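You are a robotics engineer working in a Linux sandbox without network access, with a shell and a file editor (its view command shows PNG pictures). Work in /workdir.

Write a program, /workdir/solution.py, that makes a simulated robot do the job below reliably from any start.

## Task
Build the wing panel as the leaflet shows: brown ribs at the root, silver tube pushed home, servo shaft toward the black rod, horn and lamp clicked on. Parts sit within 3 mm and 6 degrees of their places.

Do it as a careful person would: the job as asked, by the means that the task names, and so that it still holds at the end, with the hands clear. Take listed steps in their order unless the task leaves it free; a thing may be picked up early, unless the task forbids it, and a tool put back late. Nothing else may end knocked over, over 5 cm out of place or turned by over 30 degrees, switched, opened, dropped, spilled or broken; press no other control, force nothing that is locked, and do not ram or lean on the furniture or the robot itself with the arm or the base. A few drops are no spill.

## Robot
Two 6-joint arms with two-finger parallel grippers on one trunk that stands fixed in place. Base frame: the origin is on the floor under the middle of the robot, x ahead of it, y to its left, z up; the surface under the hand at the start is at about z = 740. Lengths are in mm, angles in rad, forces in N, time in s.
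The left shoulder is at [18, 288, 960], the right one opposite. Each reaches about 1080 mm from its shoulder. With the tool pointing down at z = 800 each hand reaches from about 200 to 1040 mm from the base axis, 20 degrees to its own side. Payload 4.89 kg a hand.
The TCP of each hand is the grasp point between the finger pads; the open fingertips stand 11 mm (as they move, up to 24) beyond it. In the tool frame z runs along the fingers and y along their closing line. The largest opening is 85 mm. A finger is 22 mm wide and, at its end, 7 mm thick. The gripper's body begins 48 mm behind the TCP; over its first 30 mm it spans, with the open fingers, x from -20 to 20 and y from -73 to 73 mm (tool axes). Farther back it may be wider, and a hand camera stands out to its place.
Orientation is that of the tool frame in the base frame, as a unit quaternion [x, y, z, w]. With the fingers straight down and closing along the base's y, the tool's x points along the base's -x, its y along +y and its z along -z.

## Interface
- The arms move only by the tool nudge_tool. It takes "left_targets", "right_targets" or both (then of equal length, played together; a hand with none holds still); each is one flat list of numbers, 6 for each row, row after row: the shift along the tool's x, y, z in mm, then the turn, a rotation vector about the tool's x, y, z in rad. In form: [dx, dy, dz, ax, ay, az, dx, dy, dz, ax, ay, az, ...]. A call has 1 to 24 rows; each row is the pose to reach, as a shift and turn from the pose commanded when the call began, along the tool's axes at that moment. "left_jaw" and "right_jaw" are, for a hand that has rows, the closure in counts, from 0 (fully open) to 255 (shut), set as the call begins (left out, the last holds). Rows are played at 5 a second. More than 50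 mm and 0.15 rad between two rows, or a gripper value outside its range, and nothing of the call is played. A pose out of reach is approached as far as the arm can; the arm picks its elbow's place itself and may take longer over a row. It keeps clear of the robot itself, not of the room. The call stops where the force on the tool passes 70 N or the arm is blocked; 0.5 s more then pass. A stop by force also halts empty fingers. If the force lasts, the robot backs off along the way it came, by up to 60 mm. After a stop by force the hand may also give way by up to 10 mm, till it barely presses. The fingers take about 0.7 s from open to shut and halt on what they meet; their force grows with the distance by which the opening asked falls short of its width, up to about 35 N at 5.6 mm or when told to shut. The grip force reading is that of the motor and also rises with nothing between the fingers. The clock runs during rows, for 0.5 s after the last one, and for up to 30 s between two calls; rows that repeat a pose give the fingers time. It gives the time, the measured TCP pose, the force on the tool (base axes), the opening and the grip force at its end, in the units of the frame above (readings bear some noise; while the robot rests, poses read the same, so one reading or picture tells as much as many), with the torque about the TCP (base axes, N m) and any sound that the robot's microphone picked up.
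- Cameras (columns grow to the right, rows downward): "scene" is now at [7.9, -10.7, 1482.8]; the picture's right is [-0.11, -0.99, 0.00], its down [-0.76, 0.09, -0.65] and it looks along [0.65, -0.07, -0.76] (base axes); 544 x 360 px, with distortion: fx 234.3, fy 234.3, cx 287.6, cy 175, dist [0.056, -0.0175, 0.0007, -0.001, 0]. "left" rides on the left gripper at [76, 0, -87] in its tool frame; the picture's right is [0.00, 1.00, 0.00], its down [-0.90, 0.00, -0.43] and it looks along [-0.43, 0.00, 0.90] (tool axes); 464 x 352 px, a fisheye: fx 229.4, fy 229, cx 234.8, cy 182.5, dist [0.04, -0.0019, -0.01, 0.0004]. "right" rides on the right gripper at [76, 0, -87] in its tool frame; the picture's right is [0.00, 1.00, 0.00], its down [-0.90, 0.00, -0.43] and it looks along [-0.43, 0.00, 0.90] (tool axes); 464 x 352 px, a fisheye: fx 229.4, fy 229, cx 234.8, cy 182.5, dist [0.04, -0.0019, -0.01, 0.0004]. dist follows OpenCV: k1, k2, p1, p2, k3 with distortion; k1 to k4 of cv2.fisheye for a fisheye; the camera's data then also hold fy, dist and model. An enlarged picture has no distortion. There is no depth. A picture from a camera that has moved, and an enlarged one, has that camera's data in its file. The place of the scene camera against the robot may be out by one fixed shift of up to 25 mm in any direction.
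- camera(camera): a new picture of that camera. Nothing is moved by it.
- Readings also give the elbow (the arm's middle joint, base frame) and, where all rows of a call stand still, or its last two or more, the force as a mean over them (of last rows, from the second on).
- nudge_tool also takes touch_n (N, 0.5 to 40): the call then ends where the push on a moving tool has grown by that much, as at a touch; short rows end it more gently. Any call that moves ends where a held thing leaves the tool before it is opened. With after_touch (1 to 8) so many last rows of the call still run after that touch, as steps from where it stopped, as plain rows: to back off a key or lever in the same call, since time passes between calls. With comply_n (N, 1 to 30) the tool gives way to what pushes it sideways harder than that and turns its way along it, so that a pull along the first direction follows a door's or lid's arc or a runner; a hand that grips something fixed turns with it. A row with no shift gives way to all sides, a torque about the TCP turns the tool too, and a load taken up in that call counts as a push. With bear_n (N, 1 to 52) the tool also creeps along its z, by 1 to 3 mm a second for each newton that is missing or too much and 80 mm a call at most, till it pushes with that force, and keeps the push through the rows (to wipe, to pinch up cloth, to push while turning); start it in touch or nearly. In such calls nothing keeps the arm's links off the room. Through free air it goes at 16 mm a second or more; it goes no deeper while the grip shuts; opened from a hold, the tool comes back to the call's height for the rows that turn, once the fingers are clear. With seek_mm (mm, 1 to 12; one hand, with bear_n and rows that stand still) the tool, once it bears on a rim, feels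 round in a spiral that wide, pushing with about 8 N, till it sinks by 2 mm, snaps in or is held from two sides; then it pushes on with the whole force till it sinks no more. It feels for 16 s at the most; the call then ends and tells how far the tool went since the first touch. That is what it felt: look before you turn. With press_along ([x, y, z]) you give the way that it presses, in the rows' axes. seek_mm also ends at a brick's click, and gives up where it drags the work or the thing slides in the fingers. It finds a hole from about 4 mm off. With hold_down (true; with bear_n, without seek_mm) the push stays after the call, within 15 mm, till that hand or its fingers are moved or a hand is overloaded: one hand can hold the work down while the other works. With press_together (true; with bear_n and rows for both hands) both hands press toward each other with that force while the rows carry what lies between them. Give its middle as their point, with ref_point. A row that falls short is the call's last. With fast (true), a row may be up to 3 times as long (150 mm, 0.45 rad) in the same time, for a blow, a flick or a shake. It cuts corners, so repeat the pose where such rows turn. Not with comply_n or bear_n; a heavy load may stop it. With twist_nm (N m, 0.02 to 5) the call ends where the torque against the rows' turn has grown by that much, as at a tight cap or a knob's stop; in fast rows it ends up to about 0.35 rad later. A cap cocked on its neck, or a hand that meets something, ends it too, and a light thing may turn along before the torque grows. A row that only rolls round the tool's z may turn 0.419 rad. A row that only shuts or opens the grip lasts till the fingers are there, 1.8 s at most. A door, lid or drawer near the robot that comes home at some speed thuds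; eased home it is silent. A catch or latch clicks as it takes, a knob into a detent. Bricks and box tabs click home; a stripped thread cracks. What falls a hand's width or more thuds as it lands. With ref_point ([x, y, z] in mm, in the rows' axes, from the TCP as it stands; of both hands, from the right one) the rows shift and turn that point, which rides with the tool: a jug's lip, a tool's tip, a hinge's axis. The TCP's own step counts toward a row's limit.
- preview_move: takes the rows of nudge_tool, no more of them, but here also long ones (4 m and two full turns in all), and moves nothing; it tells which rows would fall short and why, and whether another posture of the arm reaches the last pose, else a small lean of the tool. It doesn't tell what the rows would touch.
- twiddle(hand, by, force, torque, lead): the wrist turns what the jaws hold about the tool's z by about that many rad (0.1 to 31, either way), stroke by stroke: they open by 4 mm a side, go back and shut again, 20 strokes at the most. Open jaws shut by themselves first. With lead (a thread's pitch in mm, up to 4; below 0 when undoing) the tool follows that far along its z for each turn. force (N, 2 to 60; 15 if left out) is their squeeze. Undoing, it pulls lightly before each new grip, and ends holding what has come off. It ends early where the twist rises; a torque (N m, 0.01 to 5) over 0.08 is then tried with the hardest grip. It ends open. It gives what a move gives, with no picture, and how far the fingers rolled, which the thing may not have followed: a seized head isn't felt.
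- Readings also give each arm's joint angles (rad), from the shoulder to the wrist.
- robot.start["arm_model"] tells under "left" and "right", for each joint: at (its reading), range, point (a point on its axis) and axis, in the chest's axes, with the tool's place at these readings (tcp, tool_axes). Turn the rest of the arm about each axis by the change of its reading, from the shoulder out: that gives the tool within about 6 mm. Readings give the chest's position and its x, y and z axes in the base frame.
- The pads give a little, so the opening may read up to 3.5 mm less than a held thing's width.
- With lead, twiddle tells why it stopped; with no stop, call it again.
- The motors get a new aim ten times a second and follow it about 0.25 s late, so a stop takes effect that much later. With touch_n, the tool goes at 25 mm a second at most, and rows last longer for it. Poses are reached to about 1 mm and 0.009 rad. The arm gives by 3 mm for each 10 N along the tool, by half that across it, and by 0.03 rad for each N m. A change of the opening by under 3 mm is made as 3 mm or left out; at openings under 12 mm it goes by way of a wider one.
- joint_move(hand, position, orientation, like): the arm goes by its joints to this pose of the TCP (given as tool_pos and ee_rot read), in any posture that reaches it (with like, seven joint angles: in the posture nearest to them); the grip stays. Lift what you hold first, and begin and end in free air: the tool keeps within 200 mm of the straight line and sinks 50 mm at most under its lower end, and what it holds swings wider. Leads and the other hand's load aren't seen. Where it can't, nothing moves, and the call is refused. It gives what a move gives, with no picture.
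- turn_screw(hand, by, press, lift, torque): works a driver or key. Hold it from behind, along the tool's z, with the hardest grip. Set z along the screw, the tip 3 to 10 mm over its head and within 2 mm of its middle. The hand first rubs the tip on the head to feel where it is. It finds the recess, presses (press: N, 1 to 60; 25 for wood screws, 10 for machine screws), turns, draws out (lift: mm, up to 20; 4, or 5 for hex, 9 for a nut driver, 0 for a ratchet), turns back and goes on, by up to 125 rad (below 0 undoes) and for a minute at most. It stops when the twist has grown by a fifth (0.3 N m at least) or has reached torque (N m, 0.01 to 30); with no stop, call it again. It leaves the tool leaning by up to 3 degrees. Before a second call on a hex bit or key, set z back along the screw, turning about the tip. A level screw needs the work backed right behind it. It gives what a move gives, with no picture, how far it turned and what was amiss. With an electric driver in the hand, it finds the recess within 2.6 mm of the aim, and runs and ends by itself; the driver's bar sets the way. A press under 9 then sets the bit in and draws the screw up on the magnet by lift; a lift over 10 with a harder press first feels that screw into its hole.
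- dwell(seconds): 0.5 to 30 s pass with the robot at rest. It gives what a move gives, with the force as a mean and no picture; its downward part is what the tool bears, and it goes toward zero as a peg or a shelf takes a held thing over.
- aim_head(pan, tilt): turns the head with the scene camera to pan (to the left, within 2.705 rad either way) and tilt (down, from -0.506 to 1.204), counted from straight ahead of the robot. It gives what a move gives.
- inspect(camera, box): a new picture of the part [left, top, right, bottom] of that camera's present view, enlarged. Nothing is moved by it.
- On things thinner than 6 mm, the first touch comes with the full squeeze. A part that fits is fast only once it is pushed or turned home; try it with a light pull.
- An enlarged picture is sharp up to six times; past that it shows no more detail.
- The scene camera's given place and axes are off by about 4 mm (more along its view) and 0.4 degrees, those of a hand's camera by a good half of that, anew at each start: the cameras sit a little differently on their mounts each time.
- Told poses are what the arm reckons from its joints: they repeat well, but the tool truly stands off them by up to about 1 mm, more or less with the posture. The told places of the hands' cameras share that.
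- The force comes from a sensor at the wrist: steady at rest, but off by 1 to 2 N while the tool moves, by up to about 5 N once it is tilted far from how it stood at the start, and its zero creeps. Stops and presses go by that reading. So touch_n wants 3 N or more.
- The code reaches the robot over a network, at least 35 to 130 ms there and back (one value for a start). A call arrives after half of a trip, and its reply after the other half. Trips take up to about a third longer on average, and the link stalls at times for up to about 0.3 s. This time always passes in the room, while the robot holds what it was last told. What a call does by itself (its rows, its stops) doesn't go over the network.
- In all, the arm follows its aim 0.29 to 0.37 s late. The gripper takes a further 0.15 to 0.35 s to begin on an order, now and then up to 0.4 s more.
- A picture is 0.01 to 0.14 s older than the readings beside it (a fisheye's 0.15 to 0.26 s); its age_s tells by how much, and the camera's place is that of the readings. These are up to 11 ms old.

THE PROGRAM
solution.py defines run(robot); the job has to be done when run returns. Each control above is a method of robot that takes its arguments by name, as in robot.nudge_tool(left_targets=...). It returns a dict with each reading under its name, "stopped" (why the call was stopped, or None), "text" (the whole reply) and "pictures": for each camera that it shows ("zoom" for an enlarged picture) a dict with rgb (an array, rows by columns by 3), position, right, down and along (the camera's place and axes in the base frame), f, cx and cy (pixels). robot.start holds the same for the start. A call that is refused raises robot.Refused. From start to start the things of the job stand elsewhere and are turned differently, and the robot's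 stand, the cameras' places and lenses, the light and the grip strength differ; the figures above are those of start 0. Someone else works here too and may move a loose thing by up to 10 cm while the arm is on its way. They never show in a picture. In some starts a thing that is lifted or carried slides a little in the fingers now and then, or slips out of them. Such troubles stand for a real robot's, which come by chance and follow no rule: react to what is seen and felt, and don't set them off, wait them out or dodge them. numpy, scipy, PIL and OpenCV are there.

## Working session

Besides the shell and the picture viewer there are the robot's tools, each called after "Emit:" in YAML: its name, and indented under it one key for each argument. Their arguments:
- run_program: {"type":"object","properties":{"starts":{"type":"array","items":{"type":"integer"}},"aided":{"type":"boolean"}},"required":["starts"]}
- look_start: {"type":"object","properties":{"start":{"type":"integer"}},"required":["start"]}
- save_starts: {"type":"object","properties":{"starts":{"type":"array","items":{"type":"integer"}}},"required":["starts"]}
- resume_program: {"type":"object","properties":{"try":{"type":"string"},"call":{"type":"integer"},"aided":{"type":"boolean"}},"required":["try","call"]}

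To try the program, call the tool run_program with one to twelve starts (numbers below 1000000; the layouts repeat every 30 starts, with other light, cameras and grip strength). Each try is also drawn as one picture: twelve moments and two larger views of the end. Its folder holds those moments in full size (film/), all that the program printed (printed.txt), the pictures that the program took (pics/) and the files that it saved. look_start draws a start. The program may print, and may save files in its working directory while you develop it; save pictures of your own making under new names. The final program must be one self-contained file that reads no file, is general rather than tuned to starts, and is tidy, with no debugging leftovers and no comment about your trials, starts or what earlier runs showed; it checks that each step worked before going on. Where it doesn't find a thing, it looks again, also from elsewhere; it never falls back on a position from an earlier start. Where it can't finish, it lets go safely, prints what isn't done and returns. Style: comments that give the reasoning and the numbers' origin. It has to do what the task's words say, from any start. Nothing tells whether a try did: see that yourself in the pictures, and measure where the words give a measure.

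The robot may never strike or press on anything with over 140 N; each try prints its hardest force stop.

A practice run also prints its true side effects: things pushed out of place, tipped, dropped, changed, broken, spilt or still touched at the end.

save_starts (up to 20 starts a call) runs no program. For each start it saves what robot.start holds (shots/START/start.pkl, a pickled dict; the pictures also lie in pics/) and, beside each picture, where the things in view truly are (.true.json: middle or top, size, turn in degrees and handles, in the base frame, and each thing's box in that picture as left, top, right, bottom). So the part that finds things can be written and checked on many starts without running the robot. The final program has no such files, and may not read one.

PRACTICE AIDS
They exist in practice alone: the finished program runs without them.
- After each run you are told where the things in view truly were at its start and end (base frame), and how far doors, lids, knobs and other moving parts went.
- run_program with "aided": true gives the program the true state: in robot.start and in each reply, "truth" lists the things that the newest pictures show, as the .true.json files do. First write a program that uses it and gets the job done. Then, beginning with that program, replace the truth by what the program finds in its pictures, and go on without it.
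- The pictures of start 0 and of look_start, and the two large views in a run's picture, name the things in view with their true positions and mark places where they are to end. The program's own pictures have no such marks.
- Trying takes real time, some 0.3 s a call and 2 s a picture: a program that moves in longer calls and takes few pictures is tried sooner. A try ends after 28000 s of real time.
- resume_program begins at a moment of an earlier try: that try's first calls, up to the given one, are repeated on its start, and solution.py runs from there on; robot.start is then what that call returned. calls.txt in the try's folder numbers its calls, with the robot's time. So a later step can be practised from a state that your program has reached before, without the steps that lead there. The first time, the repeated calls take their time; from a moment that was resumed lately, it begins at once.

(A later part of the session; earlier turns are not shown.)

```bash
cd /workdir; ls; ls runs | tail -5; wc -l dev/src/*.py; cat dev/build.sh; grep -n "FAULTS" solution.py | head
```

```text
dev
pics
runs
shots
solution.py
start0
031_start1
032_start13
032_start14
032_start2
032_start8
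   217 dev/src/10_geometry.py
   299 dev/src/20_models.py
   494 dev/src/30_vision.py
   273 dev/src/40_robot.py
   331 dev/src/50_job.py
   240 dev/src/55_plan.py
   472 dev/src/60_build.py
  2326 total
#!/bin/bash
# [FAULTS="{...}"] build.sh [final | state-file]
cd /workdir
if [ "$1" = final ]; then cat dev/src/[0-9]*.py | grep -v '#DEV$' > solution.py; else cat dev/src/[0-9]*.py dev/hooks.py > solution.py
  if [ -n "$FAULTS" ]; then echo "_FAULTS.update($FAULTS)" >> solution.py; fi
  if [ -n "$1" ]; then python -c "
import sys,zlib,base64,re
f=sys.argv[1]; print('_STATE=%r; _OFFSET[0]=%s'%(base64.b64encode(zlib.compress(open(f,'rb').read())).decode(),re.findall(r'state_(\d+)',f)[0]))" $1 >> solution.py; fi
fi
python -c "import ast;ast.parse(open('/workdir/solution.py').read())"
2408:    if not ('only' in _FAULTS and str(a[0]).startswith('Not done')): _print(*a,**k)
2410:_FAULTS={}; _fault={'rng':None,'due':{}}
2414:    if _fault['rng'] is None: _fault['rng']=np.random.default_rng([_FAULTS.get('seed',0),int(abs(self.left.jig[1,3])*7)])
2415:    rng=_fault['rng']; p=_FAULTS.get(part.kind.name,_FAULTS.get('all',0)); part._tried=getattr(part,'_tried',0)+1; first=part._tried in _FAULTS.get('times',(1,))
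2416:    rows=_FAULTS.get('early',7) if rng.random()<_FAULTS.get('share',0.7) else _FAULTS.get('rows',22)
2453:    if 'only' in _FAULTS and seat.name not in _FAULTS['only']: return
2454:    _LIMIT[0]=self.link.robot.n+_FAULTS.get('limit',330)
2464:_FAULTS.update({'all':1,'seed':5,'early':5,'share':0.9,'rows':18,'limit':400,'times':(1,),'only':['rib 1','rib 2','rib 3','rib 4','rib 5','rib 6']})
```

Emit:
run_program:
  starts: [13,2,5,11]
  aided: true

```text
start 13: the program ran to its end; ended at 1062 s after 624 calls; force stops 0; side effects: none; picture: runs/033_start13/film.png
truly, at the start (base frame, mm): spruce spar middle [439.0, 96.0, 757.0], turned -91.0 degrees; spruce spar middle [473.0, 96.0, 757.0], turned -91.0 degrees; spruce spar middle [507.0, 95.0, 757.0], turned -91.0 degrees; plywood rib middle [757.0, -304.0, 759.0], turned -106.0 degrees; plywood rib middle [781.0, -218.0, 759.0], turned -106.0 degrees; plywood rib middle [740.0, -362.0, 759.0], turned -106.0 degrees; balsa rib middle [790.0, -189.0, 759.0], turned -106.0 degrees; balsa rib middle [765.0, -275.0, 759.0], turned -106.0 degrees; balsa rib middle [749.0, -333.0, 759.0], turned -106.0 degrees; balsa rib middle [773.0, -247.0, 759.0], turned -106.0 degrees; white wing tip middle [516.0, -192.0, 757.0], turned 23.0 degrees; carbon rod middle [609.0, 510.0, 757.0], turned 6.0 degrees; aluminium joiner tube middle [613.0, 475.0, 758.0], turned 6.0 degrees; trailing edge strip middle [605.0, 553.0, 756.0], turned 6.0 degrees; servo mount middle [497.0, 398.0, 747.0], turned 165.0 degrees; aileron servo middle [560.0, 315.0, 757.0], turned -79.0 degrees
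truly, at the end (base frame, mm): spruce spar middle [439.0, 96.0, 757.0], turned -91.0 degrees; spruce spar middle [473.0, 96.0, 757.0], turned -91.0 degrees; spruce spar middle [507.0, 95.0, 757.0], turned -91.0 degrees; plywood rib middle [855.0, -266.0, 754.0], turned -90.0 degrees; plywood rib middle [642.0, 265.0, 784.0], turned -90.0 degrees; plywood rib middle [643.0, 220.0, 784.0], turned -90.0 degrees; balsa rib middle [800.0, -181.0, 759.0], turned -107.0 degrees; balsa rib middle [777.0, -295.0, 752.0], turned 90.0 degrees; balsa rib middle [757.0, -325.0, 759.0], turned -107.0 degrees; balsa rib middle [785.0, -235.0, 759.0], turned -107.0 degrees; white wing tip middle [516.0, -192.0, 757.0], turned 23.0 degrees; carbon rod middle [609.0, 510.0, 757.0], turned 6.0 degrees; aluminium joiner tube middle [613.0, 475.0, 758.0], turned 6.0 degrees; trailing edge strip middle [605.0, 553.0, 756.0], turned 6.0 degrees; servo mount middle [497.0, 398.0, 747.0], turned 165.0 degrees; aileron servo middle [560.0, 315.0, 757.0], turned -79.0 degrees
rib 1: the brown rib slipped out of the fingers
rib 2: the brown rib slipped out of the fingers
rib 2: the brown rib slipped out of the fingers
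rib 3: the fingers did not close on the balsa rib
rib 3: the balsa rib slipped out of the fingers
rib 3: the fingers met something on their way to the brown rib
rib 3: the fingers met something on their way to the brown rib
rib 3: the fingers met something on their way to the brown rib
rib 3: the fingers cannot get at the brown rib
rib 3: the fingers cannot get at the brown rib
rib 3: the fingers met something on their way to the brown rib
FAILED rib 3 
given up
OFF: []

start 2: the program ran to its end; ended at 648 s after 430 calls; force stops 0; side effects: none; picture: runs/033_start2/film.png
truly, at the start (base frame, mm): spruce spar middle [494.0, -50.0, 757.0], turned -90.0 degrees; spruce spar middle [528.0, -50.0, 757.0], turned -90.0 degrees; spruce spar middle [562.0, -50.0, 757.0], turned -90.0 degrees; plywood rib middle [743.0, -448.0, 759.0], turned -84.0 degrees; plywood rib middle [733.0, -359.0, 759.0], turned -84.0 degrees; plywood rib middle [750.0, -508.0, 759.0], turned -84.0 degrees; balsa rib middle [730.0, -329.0, 759.0], turned -84.0 degrees; balsa rib middle [740.0, -418.0, 759.0], turned -84.0 degrees; balsa rib middle [747.0, -478.0, 759.0], turned -84.0 degrees; balsa rib middle [737.0, -389.0, 759.0], turned -84.0 degrees; white wing tip middle [549.0, -458.0, 757.0], turned -144.0 degrees; carbon rod middle [679.0, 343.0, 757.0], turned 0.0 degrees; aluminium joiner tube middle [679.0, 307.0, 758.0], turned 0.0 degrees; trailing edge strip middle [680.0, 386.0, 756.0], turned 0.0 degrees; servo mount middle [794.0, 193.0, 747.0], turned -23.0 degrees; aileron servo middle [657.0, 233.0, 757.0], turned 7.0 degrees
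truly, at the end (base frame, mm): spruce spar middle [494.0, -50.0, 757.0], turned -90.0 degrees; spruce spar middle [528.0, -50.0, 757.0], turned -90.0 degrees; spruce spar middle [562.0, -50.0, 757.0], turned -90.0 degrees; plywood rib middle [693.0, 70.0, 784.0], turned -90.0 degrees; plywood rib middle [693.0, 115.0, 784.0], turned -90.0 degrees; plywood rib middle [693.0, 25.0, 784.0], turned -90.0 degrees; balsa rib middle [693.0, -19.0, 784.0], turned -90.0 degrees; balsa rib middle [693.0, -134.0, 784.0], turned -90.0 degrees; balsa rib middle [747.0, -477.0, 759.0], turned -83.0 degrees; balsa rib middle [693.0, -65.0, 784.0], turned -90.0 degrees; white wing tip middle [549.0, -458.0, 757.0], turned -144.0 degrees; carbon rod middle [679.0, 343.0, 757.0], turned 0.0 degrees; aluminium joiner tube middle [679.0, 307.0, 758.0], turned 0.0 degrees; trailing edge strip middle [680.0, 386.0, 756.0], turned 0.0 degrees; servo mount middle [794.0, 193.0, 747.0], turned -23.0 degrees; aileron servo middle [657.0, 233.0, 757.0], turned 7.0 degrees
rib 1: the brown rib slipped out of the fingers
rib 2: the brown rib slipped out of the fingers
rib 2: the brown rib slipped out of the fingers
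rib 3: the brown rib slipped out of the fingers
rib 4: the balsa rib slipped out of the fingers
rib 5: the balsa rib slipped out of the fingers
rib 6: the balsa rib slipped out of the fingers
OFF: []

start 5: the program ran to its end; ended at 1328 s after 588 calls; force stops 0; side effects: none; picture: runs/033_start5/film.png
truly, at the start (base frame, mm): spruce spar middle [487.0, 120.0, 757.0], turned -90.0 degrees; spruce spar middle [521.0, 120.0, 757.0], turned -90.0 degrees; spruce spar middle [555.0, 119.0, 757.0], turned -90.0 degrees; plywood rib middle [740.0, -319.0, 759.0], turned -66.0 degrees; plywood rib middle [703.0, -237.0, 759.0], turned -66.0 degrees; plywood rib middle [765.0, -373.0, 759.0], turned -66.0 degrees; balsa rib middle [691.0, -209.0, 759.0], turned -66.0 degrees; balsa rib middle [728.0, -291.0, 759.0], turned -66.0 degrees; balsa rib middle [753.0, -346.0, 759.0], turned -66.0 degrees; balsa rib middle [716.0, -264.0, 759.0], turned -66.0 degrees; white wing tip middle [539.0, -311.0, 757.0], turned 5.0 degrees; carbon rod middle [753.0, 447.0, 757.0], turned 4.0 degrees; aluminium joiner tube middle [756.0, 411.0, 758.0], turned 4.0 degrees; trailing edge strip middle [751.0, 490.0, 756.0], turned 4.0 degrees; servo mount middle [840.0, 352.0, 747.0], turned -113.0 degrees; aileron servo middle [556.0, 358.0, 757.0], turned 26.0 degrees
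truly, at the end (base frame, mm): spruce spar middle [487.0, 120.0, 757.0], turned -90.0 degrees; spruce spar middle [520.0, 120.0, 757.0], turned -90.0 degrees; spruce spar middle [555.0, 119.0, 757.0], turned -90.0 degrees; plywood rib middle [744.0, -308.0, 753.0], turned -66.0 degrees; plywood rib middle [693.0, 265.0, 784.0], turned -90.0 degrees; plywood rib middle [693.0, 220.0, 784.0], turned -90.0 degrees; balsa rib middle [691.0, -209.0, 759.0], turned -66.0 degrees; balsa rib middle [728.0, -291.0, 759.0], turned -66.0 degrees; balsa rib middle [753.0, -346.0, 759.0], turned -66.0 degrees; balsa rib middle [716.0, -264.0, 759.0], turned -66.0 degrees; white wing tip middle [539.0, -311.0, 757.0], turned 5.0 degrees; carbon rod middle [753.0, 447.0, 757.0], turned 4.0 degrees; aluminium joiner tube middle [756.0, 411.0, 758.0], turned 4.0 degrees; trailing edge strip middle [751.0, 490.0, 756.0], turned 4.0 degrees; servo mount middle [840.0, 352.0, 747.0], turned -113.0 degrees; aileron servo middle [556.0, 358.0, 757.0], turned 26.0 degrees
rib 1: the brown rib slipped out of the fingers
rib 2: the brown rib slipped out of the fingers
rib 2: the brown rib slipped out of the fingers
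rib 3: the fingers cannot get at the brown rib
rib 3: the fingers cannot get at the brown rib
rib 3: the fingers cannot get at the brown rib
rib 3: the spar slipped out of the fingers
FAILED rib 3 
given up
OFF: []

start 11: the program ran to its end; ended at 897 s after 556 calls; force stops 0; side effects: none; picture: runs/033_start11/film.png
truly, at the start (base frame, mm): spruce spar middle [535.0, 39.0, 757.0], turned -84.0 degrees; spruce spar middle [568.0, 43.0, 757.0], turned -84.0 degrees; spruce spar middle [602.0, 46.0, 757.0], turned -84.0 degrees; plywood rib middle [780.0, -385.0, 759.0], turned -115.0 degrees; plywood rib middle [819.0, -304.0, 759.0], turned -115.0 degrees; plywood rib middle [755.0, -439.0, 759.0], turned -115.0 degrees; balsa rib middle [831.0, -277.0, 759.0], turned -115.0 degrees; balsa rib middle [793.0, -358.0, 759.0], turned -115.0 degrees; balsa rib middle [767.0, -412.0, 759.0], turned -115.0 degrees; balsa rib middle [806.0, -331.0, 759.0], turned -115.0 degrees; white wing tip middle [610.0, -358.0, 757.0], turned -26.0 degrees; carbon rod middle [718.0, 421.0, 757.0], turned -11.0 degrees; aluminium joiner tube middle [711.0, 386.0, 758.0], turned -11.0 degrees; trailing edge strip middle [727.0, 463.0, 756.0], turned -11.0 degrees; servo mount middle [805.0, 286.0, 747.0], turned 100.0 degrees; aileron servo middle [724.0, 286.0, 757.0], turned 76.0 degrees
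truly, at the end (base frame, mm): spruce spar middle [535.0, 39.0, 757.0], turned -84.0 degrees; spruce spar middle [568.0, 43.0, 757.0], turned -84.0 degrees; spruce spar middle [602.0, 46.0, 757.0], turned -84.0 degrees; plywood rib middle [743.0, 120.0, 784.0], turned -90.0 degrees; plywood rib middle [743.0, 165.0, 784.0], turned -90.0 degrees; plywood rib middle [743.0, 75.0, 784.0], turned -90.0 degrees; balsa rib middle [743.0, 30.0, 784.0], turned -90.0 degrees; balsa rib middle [744.0, -85.0, 784.0], turned -90.0 degrees; balsa rib middle [767.0, -412.0, 759.0], turned -115.0 degrees; balsa rib middle [744.0, -15.0, 784.0], turned -90.0 degrees; white wing tip middle [610.0, -358.0, 757.0], turned -26.0 degrees; carbon rod middle [718.0, 421.0, 757.0], turned -11.0 degrees; aluminium joiner tube middle [711.0, 386.0, 758.0], turned -11.0 degrees; trailing edge strip middle [727.0, 463.0, 756.0], turned -11.0 degrees; servo mount middle [805.0, 286.0, 747.0], turned 100.0 degrees; aileron servo middle [724.0, 286.0, 757.0], turned 76.0 degrees
rib 1: the brown rib slipped out of the fingers
rib 2: the brown rib slipped out of the fingers
rib 3: the brown rib slipped out of the fingers
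rib 4: the balsa rib slipped out of the fingers
rib 5: the balsa rib slipped out of the fingers
rib 6: the balsa rib slipped out of the fingers
rib 6: the rib 6 does not go home
OFF: []
```

```bash
cd /workdir; cat dev/src/55_plan.py
```

```text
# ---------------------------------------------------------------------------------------------- planning

STEEPEST = 0.97         # the greatest lean of the tool; beyond it the gripper's body comes down to the table
PLAYS = (10, 6, 3.5)    # mm by which the fingers open wider than a part: as a rule, and where it is cramped


@dataclass
class Hold:
    """An arm with its grip on a part."""
    arm: Arm
    grip: Grip
    pose: np.ndarray    # the part's, turned to the likeness that the grip refers to
    cost: float = 0.0
    play: float = PLAYS[0]

    @property
    def tool(self):
        return self.pose @ self.grip.tool

    @property
    def opening(self):
        return self.grip.width + self.play

    def backed(self, distance):
        return self.tool @ frame(z=-distance)


class Planner(Bench):
    """Works out how a part gets from where it lies to its target: at once, by way of the other hand, or by way of
    a better rest on the table."""

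    def holds(self, part, pose, choices, arms, margin=0.4):
        """The ways in which one of the arms can come in, with that margin, and hold the part at that pose; the best
        first."""
        queue = []
        for likeness, grip in product(part.kind.likenesses, choices):
            tool = pose @ likeness @ grip.tool
            lean = slant(tool @ DOWN)
            # After three failures at one place, the part had better be moved before the next try.
            if lean < STEEPEST and gripper(round(grip.width)).bottom(tool) > margin and self.failures(tool[:3, 3], 12) < 3:
                for rank, arm in enumerate(arms):
                    if arm.reaches(tool) and arm.reaches(raised(tool, 45)):
                        cost = grip.cost + 4 * lean + arm.strain(tool) + 0.5 * rank + 2 * self.failures(tool[:3, 3], 4)
                        queue.append((cost, len(queue), False, Hold(arm, grip, pose @ likeness, cost)))
        # The room round the fingers is slow to work out, so it is done only as a hold comes to the top.
        heapq.heapify(queue)
        while queue:
            cost, number, checked, hold = heapq.heappop(queue)
            if checked:
                yield hold
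                continue
            for rank, hold.play in enumerate(PLAYS):
                room = self.finger_room(part, hold)
                if room > margin:
                    hold.cost = cost + 3 - room + 1.5 * rank
                    heapq.heappush(queue, (hold.cost, number, True, hold))
                    break

    def finger_room(self, part, hold):
        """The least room, up to 3 mm, round the gripper as it comes in and closes."""
        fingers = gripper(round(hold.opening))
        room = min(gripper(round(hold.grip.width)).bottom(hold.tool),
                   self.room(FOREARM_END, frame(*hold.arm.posture(hold.tool).forearm), enough=3))
        for tool in map(hold.backed, (0, 12, 30, 55)):
            if room > -1:
                room = part.shape.gap(fingers, inv(hold.pose) @ tool, room)
            if room > -1:
                room = self.room(fingers, tool, part, enough=room)
        return room

    def standoff(self, hold, least):
        """The tool's pose on its way in, at that distance or as much more as keeps it clear of all."""
        fingers = gripper(round(hold.opening))
        return next((tool for tool in map(hold.backed, range(least, 90, 5)) if self.room(fingers, tool) > 8),
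                    hold.backed(max(least, 60)))

    def seating(self, part, take, target):
        """The hold with which the part, so taken, goes onto the target; or None.

        Once the part is held, it will do if the fingertips graze the jig, since a touch ends the way down."""
        margin = -0.9 if take.arm.held is part else 0.4
        return next(self.holds(part, target, [take.grip] * take.grip.fitting, [take.arm], margin), None)

    def handover(self, part, take, seatings):
        """The hold in mid-air with which the other hand takes the part over, for one of its seatings; or None."""
        giver, taker = take.arm, self.partner(take.arm)
        for seating, likeness in product(seatings[taker], part.kind.likenesses):
            grip = replace(seating.grip, tool=likeness @ seating.grip.tool)
            tools = take.grip.tool, grip.tool
            # The wrists, 242 mm behind the TCPs, are bulky and need to be well apart.
            apart = carry(tools[0], (0, 0, -242)) - carry(tools[1], (0, 0, -242))
            hands = gripper(round(take.opening)), gripper(round(grip.width + PLAYS[0]))
            if norm(apart) < 280 or any(
                    hands[0].gap(hands[1], frame(z=first) @ inv(tools[0]) @ tools[1] @ frame(z=-second), 5) < 5
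                    for first, second in ((0, 0), (0, 20), (0, 45), (20, 0), (45, 0))):
                continue
            # The tools meet in a V in front of the robot, each leaning to its own side.
            up = -unit(tools[0][:3, 2] + tools[1][:3, 2])
            leftward = unit(apart - up * (apart @ up)) * giver.side
            meeting = np.eye(4)
            meeting[:3, :3] = np.cross(leftward, up), leftward, up
            meeting = meeting @ frame(*-np.mean([carry(tool, (0, 0, 20)) for tool in tools], axis=0))
            for height, yaw in product((90, 130, 190), (0, -0.3, 0.3, -0.6, 0.6)):
                pose = inv(taker.jig) @ frame(470, 0, TABLE + height, yaw) @ meeting
                if (all(arm.reaches(pose @ tool) and slant(pose @ tool @ DOWN) < 1.7
                        and self.room(hand, pose @ tool, part, enough=25) >= 25
                        and self.room(FOREARM_END, frame(*arm.posture(pose @ tool).forearm)) >= 12
                        for arm, tool, hand in zip((giver, taker), tools, hands))
                        and self.room(part.shape, pose, part, enough=30) >= 30):
                    return Hold(taker, grip, pose, seating.cost + abs(yaw))
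        return None

    def seatings(self, part, target):
        return {arm: list(islice(self.holds(part, target, part.kind.fitting_grips, [arm]), 40)) for arm in self.arms}

    @staticmethod
    def releases(part, take, target=None):
        """The ways to let go of the part, so taken, the best first. With a target, it must end more upright."""
        found, grip = [], take.grip
        steepest = math.inf if target is None else max(slant(take.pose) - 0.5, 0)
        for release in part.kind.releases:
            if release.rest <= steepest and -release.pose[2, :3] @ grip.tool[:3, 2] > math.cos(STEEPEST):
                # Where the gripper reaches below the part, that is let fall the last few mm.
                tool = release.pose @ grip.tool
                fall = max(0.0, 1.5 - gripper(round(grip.width)).bottom(tool))
                if fall < 11:
                    found.append(replace(release, pose=raised(release.pose, fall),
                                         cost=release.cost + grip.cost + 4 * slant(tool @ DOWN) + fall / 3))
        return sorted(found, key=lambda release: release.cost)

    def free_places(self, part, release, near):
        """Poses of the part, let go so, with bare mat round it; those near the point first."""
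        corners, margin = carry(release.pose, part.shape.corners), 20 + release.topple * part.shape.radius
        footprint = box(*np.linspace(corners.min(0) - margin, corners.max(0) + margin, 7).T[:2], (0,))
        spots = box(*(range(low, high, 30) for low, high in WORK_AREA), (0,))
        spots = spots[np.argsort(norm(spots - near, axis=1))]
        places = twist([(*spot, 0, 0, yaw) for spot in spots for yaw in ALL_ROUND[::3]])
        bare = sample(self.overview.layers('mat'), self.overview.pixels(footprint, places))[..., 3].min(1) > 0.3
        return places[bare] @ release.pose

    def stopover(self, part, take, target=None):
        """The hold with which the part, so taken, is let go on a free place; or None.

        If it stands upright there, it must be fit to go straight to the target."""
        here = carry(take.pose, part.shape.middle)
        near = (here if target is None else (here + target[:3, 3]) / 2) * (1, 1, 0)
        for release in self.releases(part, take, target)[:4]:
            holds = (hold for pose in self.free_places(part, release, near)
                     for hold in islice(self.holds(part, pose, [take.grip], [take.arm]), 1)
                     if self.room(part.shape, raised(pose, 15), part) >= 12)
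            for hold in islice(holds, 40):
                rest = part.shape.settle(hold.pose)
                if target is None or release.rest or self.direct(part, rest, target, self.arms):
                    return hold
        return None

    @staticmethod
    def best_take(takes, onward):
        """The take for which the worse of it and of the step that follows is best; or None."""
        best, least = None, FREE
        for take in takes:
            if take.cost >= least:
                break
            step = onward(take)
            if step and max(take.cost, step.cost) < least:
                best, least = take, max(take.cost, step.cost)
        return best

    def direct(self, part, pose, target, arms):
        return self.best_take(self.holds(part, pose, part.kind.fitting_grips, arms),
                              lambda take: self.seating(part, take, target))

    def choose_take(self, part, target, arms):
        """The best way for one of the arms to take the part on its way to the target, or aside if there is none;
        or None."""
        self.centre_tray(part)

        def best(onward):
            return self.best_take(self.holds(part, part.pose, part.kind.grips, arms), onward)

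        take = None
        if target is not None:
            take = self.direct(part, part.pose, target, arms)
            if take is None and part.shape.radius > 50:
                seatings = self.seatings(part, target)
                take = best(lambda take: self.handover(part, take, seatings))
            take = take or best(lambda take: next(iter(self.releases(part, take, target)), None))
        # Failing all else, any grip will do that gets the part out to a free place.
        return take or best(lambda take: next(iter(self.releases(part, take)), None))

    def obstacle(self, part, target):
        """A loose neighbour to set aside, which alone or with a second one keeps the fingers from the part; or None."""
        near = [other for other in self.loose(part) if part.near(other, 25)]
        for group in (*combinations(near, 1), *combinations(near, 2)):
            things, self.things = self.things, [thing for thing in self.things if thing not in group]
            take = self.choose_take(part, target, self.arms)
            self.things = things
            for other in group if take else ():
                if self.choose_take(other, None, self.arms):
                    return other
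        return None

    def shoves(self, part, angle):
        """Ways for the shut fingers to shift the part in that direction, as (pose, whether they press on it).

        They push from behind, or draw it along from above; but that would take a rack or tray along as well."""
        shape, start, ahead = part.shape, part.pose, frame(yaw=angle)
        points = carry(start, np.vstack([shape.skin[0], shape.points]))
        lifted = frame(z=fingertip(0))
        if abs(math.sin(angle - yaw_of(start))) < 0.1 or shape.radius < 50:
            reach = points @ ahead[:3, 0]
            x, y, z = points[reach < reach.min() + 1.5].mean(0)
            for offset, yaw in product((0, 4, -4, 6.5, -6.5), (0, math.pi)):
                yield frame(x, y, max(z - 1.5, 1.6)) @ ahead @ frame(-PAD - 3, offset, 0, yaw) @ lifted @ DOWN, False
        if shape.bottom(start) < 2 or not any(thing.shape in HOLDERS and thing.near(part, 2) for thing in self.others()):
            for lean, share, yaw in product((0, 0.35, -0.35), (0, -0.25, 0.25, -0.5, 0.5), ALL_ROUND[::6]):
                x, y, _ = carry(start, shape.balance[0] + (share * shape.high[0], 0, 0))
                top = points[norm(points[:, :2] - (x, y), axis=1) < 10, 2].max() + 5 * abs(lean)
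                yield frame(x, y, top, yaw_of(start)) @ turn(x=lean) @ frame(yaw=yaw) @ lifted @ DOWN, True

    def way_out(self, part):
        """For a part that the fingers can't get round: the arm, its shove, and the shortest way along the table to
        where they can; or None."""
        shape, start = part.shape, part.pose
        squeeze = min(0.0, self.room(shape, raised(start, 1), part)) - 0.7
        for distance, angle in product((8, 15, 30, 50, 80, 120), yaw_of(start) + ALL_ROUND[::2]):
            steps = np.outer(np.linspace(0, distance, 2 + distance // 8)[1:], (math.cos(angle), math.sin(angle), 0))
            if any(self.room(shape, shifted(start, step + UP), part) < squeeze for step in steps):
                continue
            goal = shape.settle(shifted(start, steps[-1]))
            goal = goal if self.room(shape, raised(goal, 1), part) > 0 else shifted(start, steps[-1])
            if not any(take.cost < 7 for take in islice(self.holds(part, goal, part.kind.grips, self.arms), 1)):
                continue
            for (tool, presses), arm in product(self.shoves(part, angle), self.arms):
                poses = [shifted(tool, step) for step in (0 * UP, 15 * UP, 30 * UP, *steps, steps[-1] * (1 + 3 / distance))]
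                if all(arm.reaches(pose) and self.room(gripper(0), pose, part) > 1.2 for pose in poses):
                    return arm, tool, presses, steps[-1]
        return None
```

```bash
cd /workdir; cat dev/src/60_build.py
```

```text
# ---------------------------------------------------------------------------------------------- building

@dataclass
class Seat:
    """A place of the wing and the kind of part that belongs there."""
    name: str
    kind: Kind
    pose: np.ndarray        # in the frame of the base
    entry: float            # mm from where the part may first touch to home
    base: 'Seat' = None     # the seat of the part that it goes on; None for the jig
    clicks: bool = False
    slack: float = 1.8      # mm from home within which a touch is taken for the seat's end
    beyond: float = 3.5     # mm past home that the hand aims at, to be sure of that touch
    way: tuple = (0, 0, 1)  # out of the seat
    butts: bool = False     # whether the part is then slid against the stop at the root
    part: Thing = None

    @property
    def target(self):
        return (self.base.part.pose if self.base else np.eye(4)) @ self.pose


def leaflet_steps():
    """The seats in the leaflet's order."""
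    spanwise = math.pi / 2
    tip = Seat('wing tip', WING_TIP, frame(25, TIP_SLOT, BED), 9.4)
    mount = Seat('servo mount', SERVO_MOUNT, frame(30, -215, 45.6), 12.4)
    servo = Seat('servo', AILERON_SERVO, frame(z=-6.2), 18.6, mount)
    # If the lower spar stood out by 1 mm, the wing tip would come down on its end and lever the ribs out.
    return [Seat('lower spar', SPRUCE_SPAR, frame(0, -163.6, BED, spanwise), 7.3, butts=True),
            *(Seat(f'rib {number}', BROWN_RIB if number <= 3 else BALSA_RIB, frame(25, y, BED), 9.4)
              for number, y in enumerate(SLOTS, 1)),
            tip,
            Seat('front top spar', SPRUCE_SPAR, frame(0, -163.6, 52, spanwise), 6),
            Seat('rear top spar', SPRUCE_SPAR, frame(60, -163.6, 44.3, spanwise), 7),
            Seat('trailing edge', EDGE_STRIP, frame(122.6, -157, BED, -spanwise), 7),
            Seat('black rod', CARBON_ROD, frame(-46, -163.6, 45.2, spanwise), 7.5),
            # The tube passes the three brown ribs and ends at the fourth rib. It is aimed half a mm short of that,
            # since a push would tilt the rib and work the top spars along. It is lined up with its tip over the mat.
            Seat('silver tube', SILVER_TUBE, frame(22, -40, 40, spanwise), 160, way=(0, 1, 0), slack=5, beyond=0),
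            mount, servo,
            Seat('lamp', RED_LAMP, frame(-0.8, 2, 28.1), 6.1, tip, True, 3.2),
            Seat('horn', SERVO_HORN, frame(SHAFT, 0, 29.6), 4.8, servo, True, 3.2)]


TOP_SPARS = Shape([box((-5, 5), (-339, 11), (52, 58)), box((55, 65), (-339, 11), (44.3, 50.3))])
RUBS = ((0, 0), (1, 0), (-1, 0), (0, 1), (0, -1), (2, 0), (-2, 0))     # mm; the seats are tightest along x


class Builder(Planner):
    def __init__(self, robot):
        super().__init__(robot)
        self.seats = leaflet_steps()

    def arms_for(self, part):
        """The left arm reaches the whole jig with ease, so it comes first unless the part lies to the right of it."""
        return self.arms if part.pose[1, 3] > -330 else self.arms[::-1]

    def sight(self, part, target, arms, loyalty):
        """Looks at the part from where a hand will take it; gives that hand, or None if the part isn't there."""
        shape, take = part.shape, self.choose_take(part, target, arms)
        if take:
            arm, opening, views = take.arm, take.opening, [self.standoff(take, 60)]
        else:
            arm, opening = arms[0], 40
            views = [frame(*carry(part.pose, shape.middle)[:2], shape.top(part.pose) + 70) @ DOWN]
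        if shape.radius > 100:
            # Only an end shows how a long part lies lengthwise.
            along = (inv(part.pose) @ views[0])[0, 3]
            views.insert(0, shifted(views[0], part.pose[:3, 0] * (math.copysign(shape.high[0] - 35, along) - along)))
        pictures = [self.view(arm, view, opening, around(shape, part.pose, 20)) for view in views]
        matcher = self.matcher(part, pictures)
        _, pose = matcher.recognise(part.pose, loyalty)
        if shape is RIB and slant(pose) < 0.4:
            # After a jolt, a rib leans in its slot.
            pose = matcher.rock(pose)
        seen = min(self.matcher(part, [picture]).support(pose) for picture in pictures)
        log('   sight', untwist(inv(part.pose) @ pose) * DEG, round(seen, 2))  #DEV
        show('sight', pictures, [(shape, pose, self.blockers(part))], part.kind.colour, part.pose, loyalty)  #DEV
        if seen < SEEN:
            part.lose(part.pose)
            return None
        part.pose = pose
        return arm

    def find(self, part, target):
        """Goes from guess to guess until a hand sees the part; gives that hand."""
        if part.unsure:
            part.lose(part.pose)
        if part.pose is not None:
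            # From above, a rib or the trailing edge hardly shows which way round it is; the head saw that.
            loyalty = 0.3 if part.shape in (RIB, STRIP) or slant(part.pose) > 0.1 else 0.04
            if arm := self.sight(part, target, self.arms_for(part), loyalty):
                return arm
        for part.pose in self.guesses(part):
            if arm := self.sight(part, target, self.arms_for(part), 0.3):
                return arm
        raise Trouble(f'the {part.kind.name} was not found')

    def grasp(self, part, hold):
        """Goes in from the standoff and closes the fingers on the part."""
        arm, tool = hold.arm, hold.tool
        log('   grasp', arm.name, carry(hold.grip.tool, hold.grip.contact[:3, 3]), 'dir', hold.grip.tool[:3, 2], 'w', round(hold.grip.width, 1), 'lean', round(slant(tool @ DOWN), 2), 'roll', round(arm.posture(tool).roll, 2), 'cost', round(hold.cost, 1), 'call', self.link.robot.n)  #DEV
        arm.feel(tool, 5, 4)
        if norm((arm.tool - tool)[:3, 3]) > 2.4:
            self.failed_grips.append(tool[:3, 3])
            part.unsure = True
            raise Trouble(f'the fingers met something on their way to the {part.kind.name}')
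        if gripper(round(hold.grip.width)).bottom(tool) < 1.5:
            # So shallow a grip cannot spare the arm's error of about 1 mm: the fingertips feel for the table.
            arm.feel(raised(tool, -3), 3, 0.7)
        miss = untwist(inv(tool) @ arm.tool)
        arm.set_fingers(0)
        log('   closed', arm.width, 'miss', miss * DEG, 'force', arm.reading('wrist_force'))  #DEV
        if not max(1.5, hold.grip.width - 4.5) < arm.width < hold.grip.width + 2:
            arm.set_fingers(hold.opening)
            self.failed_grips.append(tool[:3, 3])
            part.lose(part.pose)
            raise Trouble(f'the fingers did not close on the {part.kind.name}')
        # The fingers centre and align the part; only along their faces does it keep the offset that it had.
        part.berth, part.snags = part.pose, 0
        arm.held, arm.grip = part, replace(hold.grip, tool=hold.grip.tool @ twist(miss * (1, 0, 1, 0, 1, 0)))
        part.pose = arm.load

    def release(self, hold):
        """Opens the fingers and backs them away."""
        arm = hold.arm
        arm.held.pose, arm.held = arm.load, None
        arm.set_fingers(hold.opening)
        arm.back_off(50)

    def clear_out(self, arm):
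        """Lifts the hand off the work; a tube that is part way in the wing is first drawn out along itself."""
        if arm.held and arm.held.kind is SILVER_TUBE and any(
                TUBE.gap(rib.shape, inv(arm.load) @ rib.pose, 1) < 0 or rib.shape.hides(
                    carry(inv(rib.pose) @ arm.load, [(-92, 0, 4)]), carry(inv(rib.pose) @ arm.load, (92, 0, 4)), -1)[0]
                for rib in self.others(arm.held) if rib.placed and rib.kind is BROWN_RIB):
            depth = SLOTS[0] + 20 - carry(arm.load, TUBE.corners)[:, 1].min()
            outward = arm.load[:3, 0] * np.sign(arm.load[1, 0])
            arm.feel(shifted(arm.tool, outward * depth), 8, 4)
        if arm.tool[2, 3] < 100:
            arm.move(arm.pulled_in(raised(arm.tool, 25)))

    def shove(self, part):
        """Shifts the part to a freer place with the shut fingers."""
        plan = self.way_out(part)
        if plan is None:
            self.failed_grips.append(carry(part.pose, part.shape.middle))
            raise Trouble(f'the fingers cannot get at the {part.kind.name}')
        arm, tool, presses, way = plan
        log('   shove', arm.name, tool[:3, 3], way, presses, 'call', self.link.robot.n)  #DEV
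        self.travel(arm, raised(tool, max(12, part.shape.top(part.pose) + 30 - tool[2, 3])), 0)
        part.lose(shifted(part.pose, way))
        if presses:
            arm.feel(raised(tool, -4), 3, 2)
            poses = arm.path(arm.tool, shifted(arm.tool, way), 6)
            arm.follow(poses[:1] + poses, bear_n=5, press_along=(-UP @ tool[:3, :3]).tolist())
        else:
            arm.feel(tool, 3, 3)
            arm.feel(shifted(arm.tool, way + 3 * unit(way)), 4, 3)
        log('   shoved', (arm.tool - tool)[:3, 3], arm.reading('wrist_force'), self.link.reply['stopped'])  #DEV

    def hand_over(self, giver, hold):
        """Takes the part to the meeting place, where the other hand looks at it and takes it over."""
        part, taker = giver.held, hold.arm
        self.travel(giver, hold.pose @ giver.grip.tool, room=15)
        part.pose = hold.pose
        try:
            self.travel(taker, hold.backed(130), hold.opening)
            taker.move(hold.backed(60))
            giver.move(hold.pose @ giver.grip.tool)
            pictures = [camera.look(around(part.shape, part.pose, 15)) for camera in (taker, giver, self.head)]
            for picture in pictures:
                picture.blockers = [giver.body, taker.body]
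            matcher = self.matcher(part, pictures).about(giver.grip.tool @ giver.grip.contact)
            seen, hold.pose = matcher.confirm(part.pose, (2, 2, 2, 0.03, 0.03, 0.02), (7, 4, 5, 0.1, 0.2, 0.05))
            log('   meeting', untwist(inv(part.pose) @ hold.pose) * DEG, round(seen, 2))  #DEV
            if seen < 0.2:
                raise Trouble(f'the {part.kind.name} is not seen in the fingers')
            taker.move(hold.backed(45))
            self.grasp(part, hold)
            self.release(Hold(giver, giver.grip, hold.pose))
        finally:
            idle = giver if taker.held else taker
            idle.back_off(90)
            self.park(idle)

    def lay_down(self, arm, target=None):
        """Lays the held part on a free place, if it can be in a way that helps toward the target."""
        part = arm.held
        take = Hold(arm, arm.grip, arm.load)
        hold = self.stopover(part, take, target) or self.stopover(part, take)
        if hold:
            log('   lay down', untwist(hold.pose) * DEG, 'call', self.link.robot.n)  #DEV
            self.travel(arm, raised(hold.tool, 25))
        # With no such place, it is set down where it is.
        arm.feel(hold.tool if hold else raised(arm.tool, -part.shape.bottom(arm.load)), 4, 2.5)
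        self.release(hold or take)
        part.unsure = True

    def pictures_of(self, arm, part, target, near):
        """Pictures of a part at its seat, anchored to the jig by a wide one that takes in the near points."""
        pictures = [arm.look(near)]
        if part.shape.radius < 50:
            pictures.append(arm.look(np.vstack([around(part.shape, pose, 10) for pose in (part.pose, target)])))
        elif part.kind is SILVER_TUBE:
            pictures.append(arm.look(around(TUBE, part.pose, 5)))
        self.anchor(arm, pictures)
        if part.shape.radius > 50:
            pictures.append(self.head.look(around(part.shape, part.pose, 20)))
            pictures[-1].blockers.append(arm.body)
            self.anchor(self.head, pictures[-1:])
        return pictures

    def measure(self, arm, seat):
        """Sees how the held part sits in the fingers and where its seat is, both in the same pictures."""
        part, shape, colour = arm.held, arm.held.shape, arm.held.kind.colour
        part.pose = arm.load
        near = carry(arm.tool, box((-15, 110), (-60, 60), (20, 50)))
        if part.kind is SILVER_TUBE:
            near = box((-30, 80), (-10, 60), (BED, 55))
        pictures = self.pictures_of(arm, part, seat.target, near)
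        if shape.radius < 50:
            pictures = pictures[1:]
        # A part can slide along the fingers' faces and pivot between them; the thin trailing edge can also roll.
        matcher = Matcher(pictures, shape, 'pale' if colour == 'white' else colour, self.blockers(part),
                          arm.grip.tool @ arm.grip.contact)
        spread = (6 * (not shape.slender), 0, 5, 0.12 * (part.kind is EDGE_STRIP), 0.12, 0)
        seen, pose = matcher.confirm(part.pose, (0.7, 0.4, 0.3, 0.005, 0.005, 0.01), spread)
        if shape.slender:
            pose = self.matcher(part, pictures[-1:]).lengthwise(pose)
        log('   held', untwist(inv(part.pose) @ pose) * DEG, round(seen, 2), 'jig', untwist(arm.jig)[:3], 'call', self.link.robot.n)  #DEV
        if seen < 0.2:
            raise Trouble(f'the {part.kind.name} is not seen in the fingers')
        part.pose, arm.grip = pose, replace(arm.grip, tool=inv(pose) @ arm.tool)
        if seat.base:
            base = seat.base.part
            before = base.pose  #DEV
            base.pose = self.matcher(base, pictures).refine(base.pose, (1, 1, 0.2, 0.01, 0.01, 0.03))
            log('   base', untwist(inv(before) @ base.pose) * DEG)  #DEV
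            show('base', pictures, [(base.shape, base.pose, self.blockers(base))])  #DEV
        elif seat.kind is SERVO_MOUNT:
            spars = [thing for thing in self.things if thing.kind is SPRUCE_SPAR]
            shift = Matcher(pictures, TOP_SPARS, 'spruce', self.blockers(*spars)).refine(
                np.eye(4), (1, 1e-3, 1e-3, 1e-5, 1e-5, 1e-5))
            log('   spars', untwist(shift))  #DEV
            seat.pose = frame(30 + shift[0, 3] - seat.pose[0, 3]) @ seat.pose

    def put(self, seat, hold):
        """Lowers the held part into its seat, or slides the tube in, and lets go."""
        arm, part, way = hold.arm, hold.arm.held, np.array(seat.way, float)
        likeness, is_tube = inv(seat.target) @ hold.pose, seat.kind is SILVER_TUBE
        sideways = np.array([[1.0, 0, 0], np.cross(way, (1, 0, 0))])

        def tool_at(distance, shift=(0, 0)):
            return shifted(seat.target @ likeness @ arm.grip.tool, way * distance + shift @ sideways)

        def short():
            return (arm.tool - tool_at(0))[:3, 3] @ way

        def line_up(hover):
            """Measures and corrects until that changes little; gives the shift that is still called for."""
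            for gap in (hover, 7, 7, 7):
                before = tool_at(seat.entry + gap)
                arm.move(before)
                self.measure(arm, seat)
                change = untwist(inv(before) @ tool_at(seat.entry + gap))
                if gap == 7 and norm(change[:3]) + part.shape.radius * norm(change[3:]) < 2.5:
                    break
            arm.move(tool_at(seat.entry + 3))
            # The arm shifts by whole mm, and turns by steps of 0.01 rad, which tells at the far end of the tube.
            lead = (-TUBE.high[0], 0, 4) if is_tube else part.shape.middle
            return np.round(sideways @ (carry(seat.target @ likeness, lead) - carry(arm.load, lead)))

        def goes_home(aim, rubs):
            """Where it jams, the part is rubbed sideways under a light push.

            A rib is easily pushed over, so the tube creeps, and is drawn back before each new aim."""
            for rub in rubs:
                if any(rub):
                    arm.move(tool_at(short() + (3 if is_tube else -1), aim + rub))
                arm.feel(tool_at(-seat.beyond, aim + rub), *((4, 0.7) if is_tube else (5, 1.5)))
                log('   feel', aim + rub, untwist(inv(seat.target @ likeness) @ arm.load) * DEG, arm.reading('wrist_force'), self.link.reply['stopped'])  #DEV
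                if short() < seat.slack:
                    return not seat.clicks or self.click(arm, tool_at(-16, rub))
            # That near home the part is in its guides; whether it sits right shows once the fingers are off it.
            return len(rubs) > 1 and short() < 4 and not seat.clicks

        # A long part that has pivoted in the fingers hangs much lower at one end.
        hover = 22 if part.shape.slender else 7
        self.travel(arm, tool_at(seat.entry + hover + 6), room=hover + 1)
        for rubs in (RUBS[:1], RUBS, RUBS):
            if goes_home(line_up(hover), rubs):
                if seat.butts:
                    arm.feel(frame(y=5) @ arm.tool, 4, 0.5)
                    log('   butt', untwist(inv(seat.target @ likeness) @ arm.load) * DEG, arm.reading('wrist_force'), self.link.reply['stopped'])  #DEV
                self.release(hold)
                part.pose = seat.target
                return
            arm.move(shifted(arm.tool, way * (seat.entry + hover - short())))
            if not self.seating(part, Hold(arm, arm.grip, arm.load), seat.target):
                raise Trouble('as it sits in the fingers, they would be in the way')
        raise Trouble(f'the {seat.name} does not go home')

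    def click(self, arm, beyond):
        """Presses toward a pose beyond the seat, harder each time, until the part is heard to snap on."""
        self.link.heard = ''
        for force in (12, 18, 24, 30):
            arm.feel(beyond, force, 1.5)
            log('   press', force, arm.tool[:3, 3] - beyond[:3, 3] - 16 * UP, arm.reading('wrist_force'), self.link.heard)  #DEV
            if 'snap' in self.link.heard or 'click' in self.link.heard:
                return True
        return False

    def inspect(self, arm, part):
        """Sees how a part sits that has just been put in its seat."""
        tilt, target = min(0.15, 6 / part.shape.radius), part.pose
        pictures = self.pictures_of(arm, part, target, carry(arm.tool, box((-30, 110), (-60, 60), (70, 100))))
        seen, pose = self.matcher(part, pictures).confirm(target, (1, 1, 0.2, 0.005, 0.005, tilt / 8),
                                                          (6 * (not part.shape.slender), 4, 6, 0.03, tilt, tilt))
        if part.shape.slender:
            self.park(arm)
            pictures = [self.head.look(around(part.shape, target, 40))]
            self.anchor(self.head, pictures)
            pose = self.matcher(part, pictures).lengthwise(pose, 70)
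        log('   placed', untwist(inv(target) @ pose) * DEG, round(seen, 2))  #DEV
        part.pose = pose
        if seen < SEEN:
            part.lose(target)

    @staticmethod
    def at_home(part, seat):
        """Whether no corner of the part is more than the task's 3 mm from its place."""
        return part.pose is not None and any(part.shape.apart(part.pose @ likeness, seat.target) < 3
                                             for likeness in part.kind.likenesses)

    def pick_up(self, part, target, arm):
        """Takes the part that the arm has sighted; gives the arm that then holds it, or None if neither gets at it."""
        take = self.choose_take(part, target, [arm])
        if take is None and self.choose_take(part, target, [self.partner(arm)]):
            arm = self.sight(part, target, [self.partner(arm)], 0.3)
            if arm is None:
                raise Trouble(f'the {part.kind.name} is not where it was seen')
            take = self.choose_take(part, target, [arm])
        if take is None:
            return None
        self.travel(arm, self.standoff(take, 15), take.opening, 5)
        self.grasp(part, take)
        self.clear_out(arm)
        return arm

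    def make_room(self, part, target):
        """Frees a part that the fingers can't get at, by setting a neighbour aside or else by shoving it."""
        other = self.obstacle(part, target)
        log('   make room', other and (other.kind.name, other.pose[:3, 3]))  #DEV
        arm = other and self.pick_up(other, None, self.find(other, None))
        if arm:
            self.lay_down(arm)
        else:
            self.shove(part)

    def deliver(self, arm, seat):
        """Takes the held part to its seat, or else one step nearer to that."""
        part = arm.held
        take = Hold(arm, arm.grip, arm.load)
        hold = self.seating(part, take, seat.target)
        if hold is None and part.shape.radius > 50:
            if meeting := self.handover(part, take, self.seatings(part, seat.target)):
                self.hand_over(arm, meeting)
                arm = meeting.arm
                hold = self.seating(part, replace(meeting, grip=arm.grip), seat.target)
        if hold is None:
            self.lay_down(arm, seat.target)
            return
        self.put(seat, hold)
        if not seat.clicks:
            self.inspect(arm, part)
        if self.at_home(part, seat):
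            seat.part = part

    def free_hands(self):
        for arm in self.arms:
            self.clear_out(arm)
            if arm.held:
                self.lay_down(arm)

    def fit(self, seat):
        """Gets a part into the seat, with as many new beginnings as slips and moved parts call for."""
        loose = [thing for thing in self.things if thing.kind is seat.kind and not thing.placed]
        loose.sort(key=lambda thing: FREE if thing.pose is None else norm((thing.pose - seat.target)[:3, 3]))
        for attempt in range(12):
            try:
                if attempt:
                    self.free_hands()
                part = min(loose, key=lambda thing: thing.snags)
                arm = self.find(part, seat.target)
                if self.at_home(part, seat) and not seat.clicks:
                    seat.part = part
                elif arm := self.pick_up(part, seat.target, arm):
                    self.deliver(arm, seat)
                else:
                    # A part that is hemmed in may come free as the others of its kind are used.
                    part.snags, part.unsure = part.snags + 1, True
                    if all(thing.snags for thing in loose):
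                        self.make_room(part, seat.target)
            except Trouble as trouble:
                print(f'{seat.name}: {trouble}')
            if seat.part:
                seat.part.placed = True
                return
        raise Trouble(f'the {seat.name} could not be fitted')

    def true_up(self, seat):
        """Looks at the servo mount again and slides it back where pressing on the horn has shifted it."""
        part = seat.part
        for _ in range(4):
            try:
                self.free_hands()
                hold = next(self.holds(part, seat.target, part.kind.fitting_grips, self.arms))
                self.travel(hold.arm, hold.backed(50), hold.opening)
                part.pose = seat.target
                self.inspect(hold.arm, part)
                if part.pose is None:
                    raise Trouble('it is not seen in its place')
                if norm((part.pose - seat.target)[:3, 3]) < 1.6:
                    return
                hold.pose = part.pose
                self.grasp(part, hold)
                hold.arm.feel(seat.target @ hold.arm.grip.tool, 8, 1)
                self.release(hold)
            except Trouble as trouble:
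                print(f'{seat.name}: {trouble}')
        seat.part = None

    def prepare(self):
        self.find_jig()
        self.survey()
        for thing in self.things:  #DEV
            log(thing.kind.name if thing.kind else '-', None if thing.pose is None else (untwist(thing.pose) * DEG)[[0, 1, 5]].round(), end='; ')  #DEV
        for arm in self.arms:
            self.calibrate(arm)

    def build(self):
        for seat in self.seats:
            if seat.part is None:
                log('==', seat.name, 'call', self.link.robot.n, 't', self.link.reply['clock']); snapshot(self)  #DEV
                self.fit(seat)
        self.true_up(next(seat for seat in self.seats if seat.kind is SERVO_MOUNT))

    def finish(self):
        """Leaves the hands empty and clear of the work, and tells what is not done."""
        try:
            self.free_hands()
            for arm in self.arms:
                self.park(arm)
        except Trouble as trouble:
            print(trouble)
        missing = [seat.name for seat in self.seats if seat.part is None]
        print(f'Not done: {", ".join(missing)}.' if missing else 'The wing panel is built.')


def run(robot):
    builder = Builder(robot)
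    try:
        builder.prepare()
        builder.build()
    except Trouble as trouble:
        print(trouble)
    finally:
        builder.finish()
```

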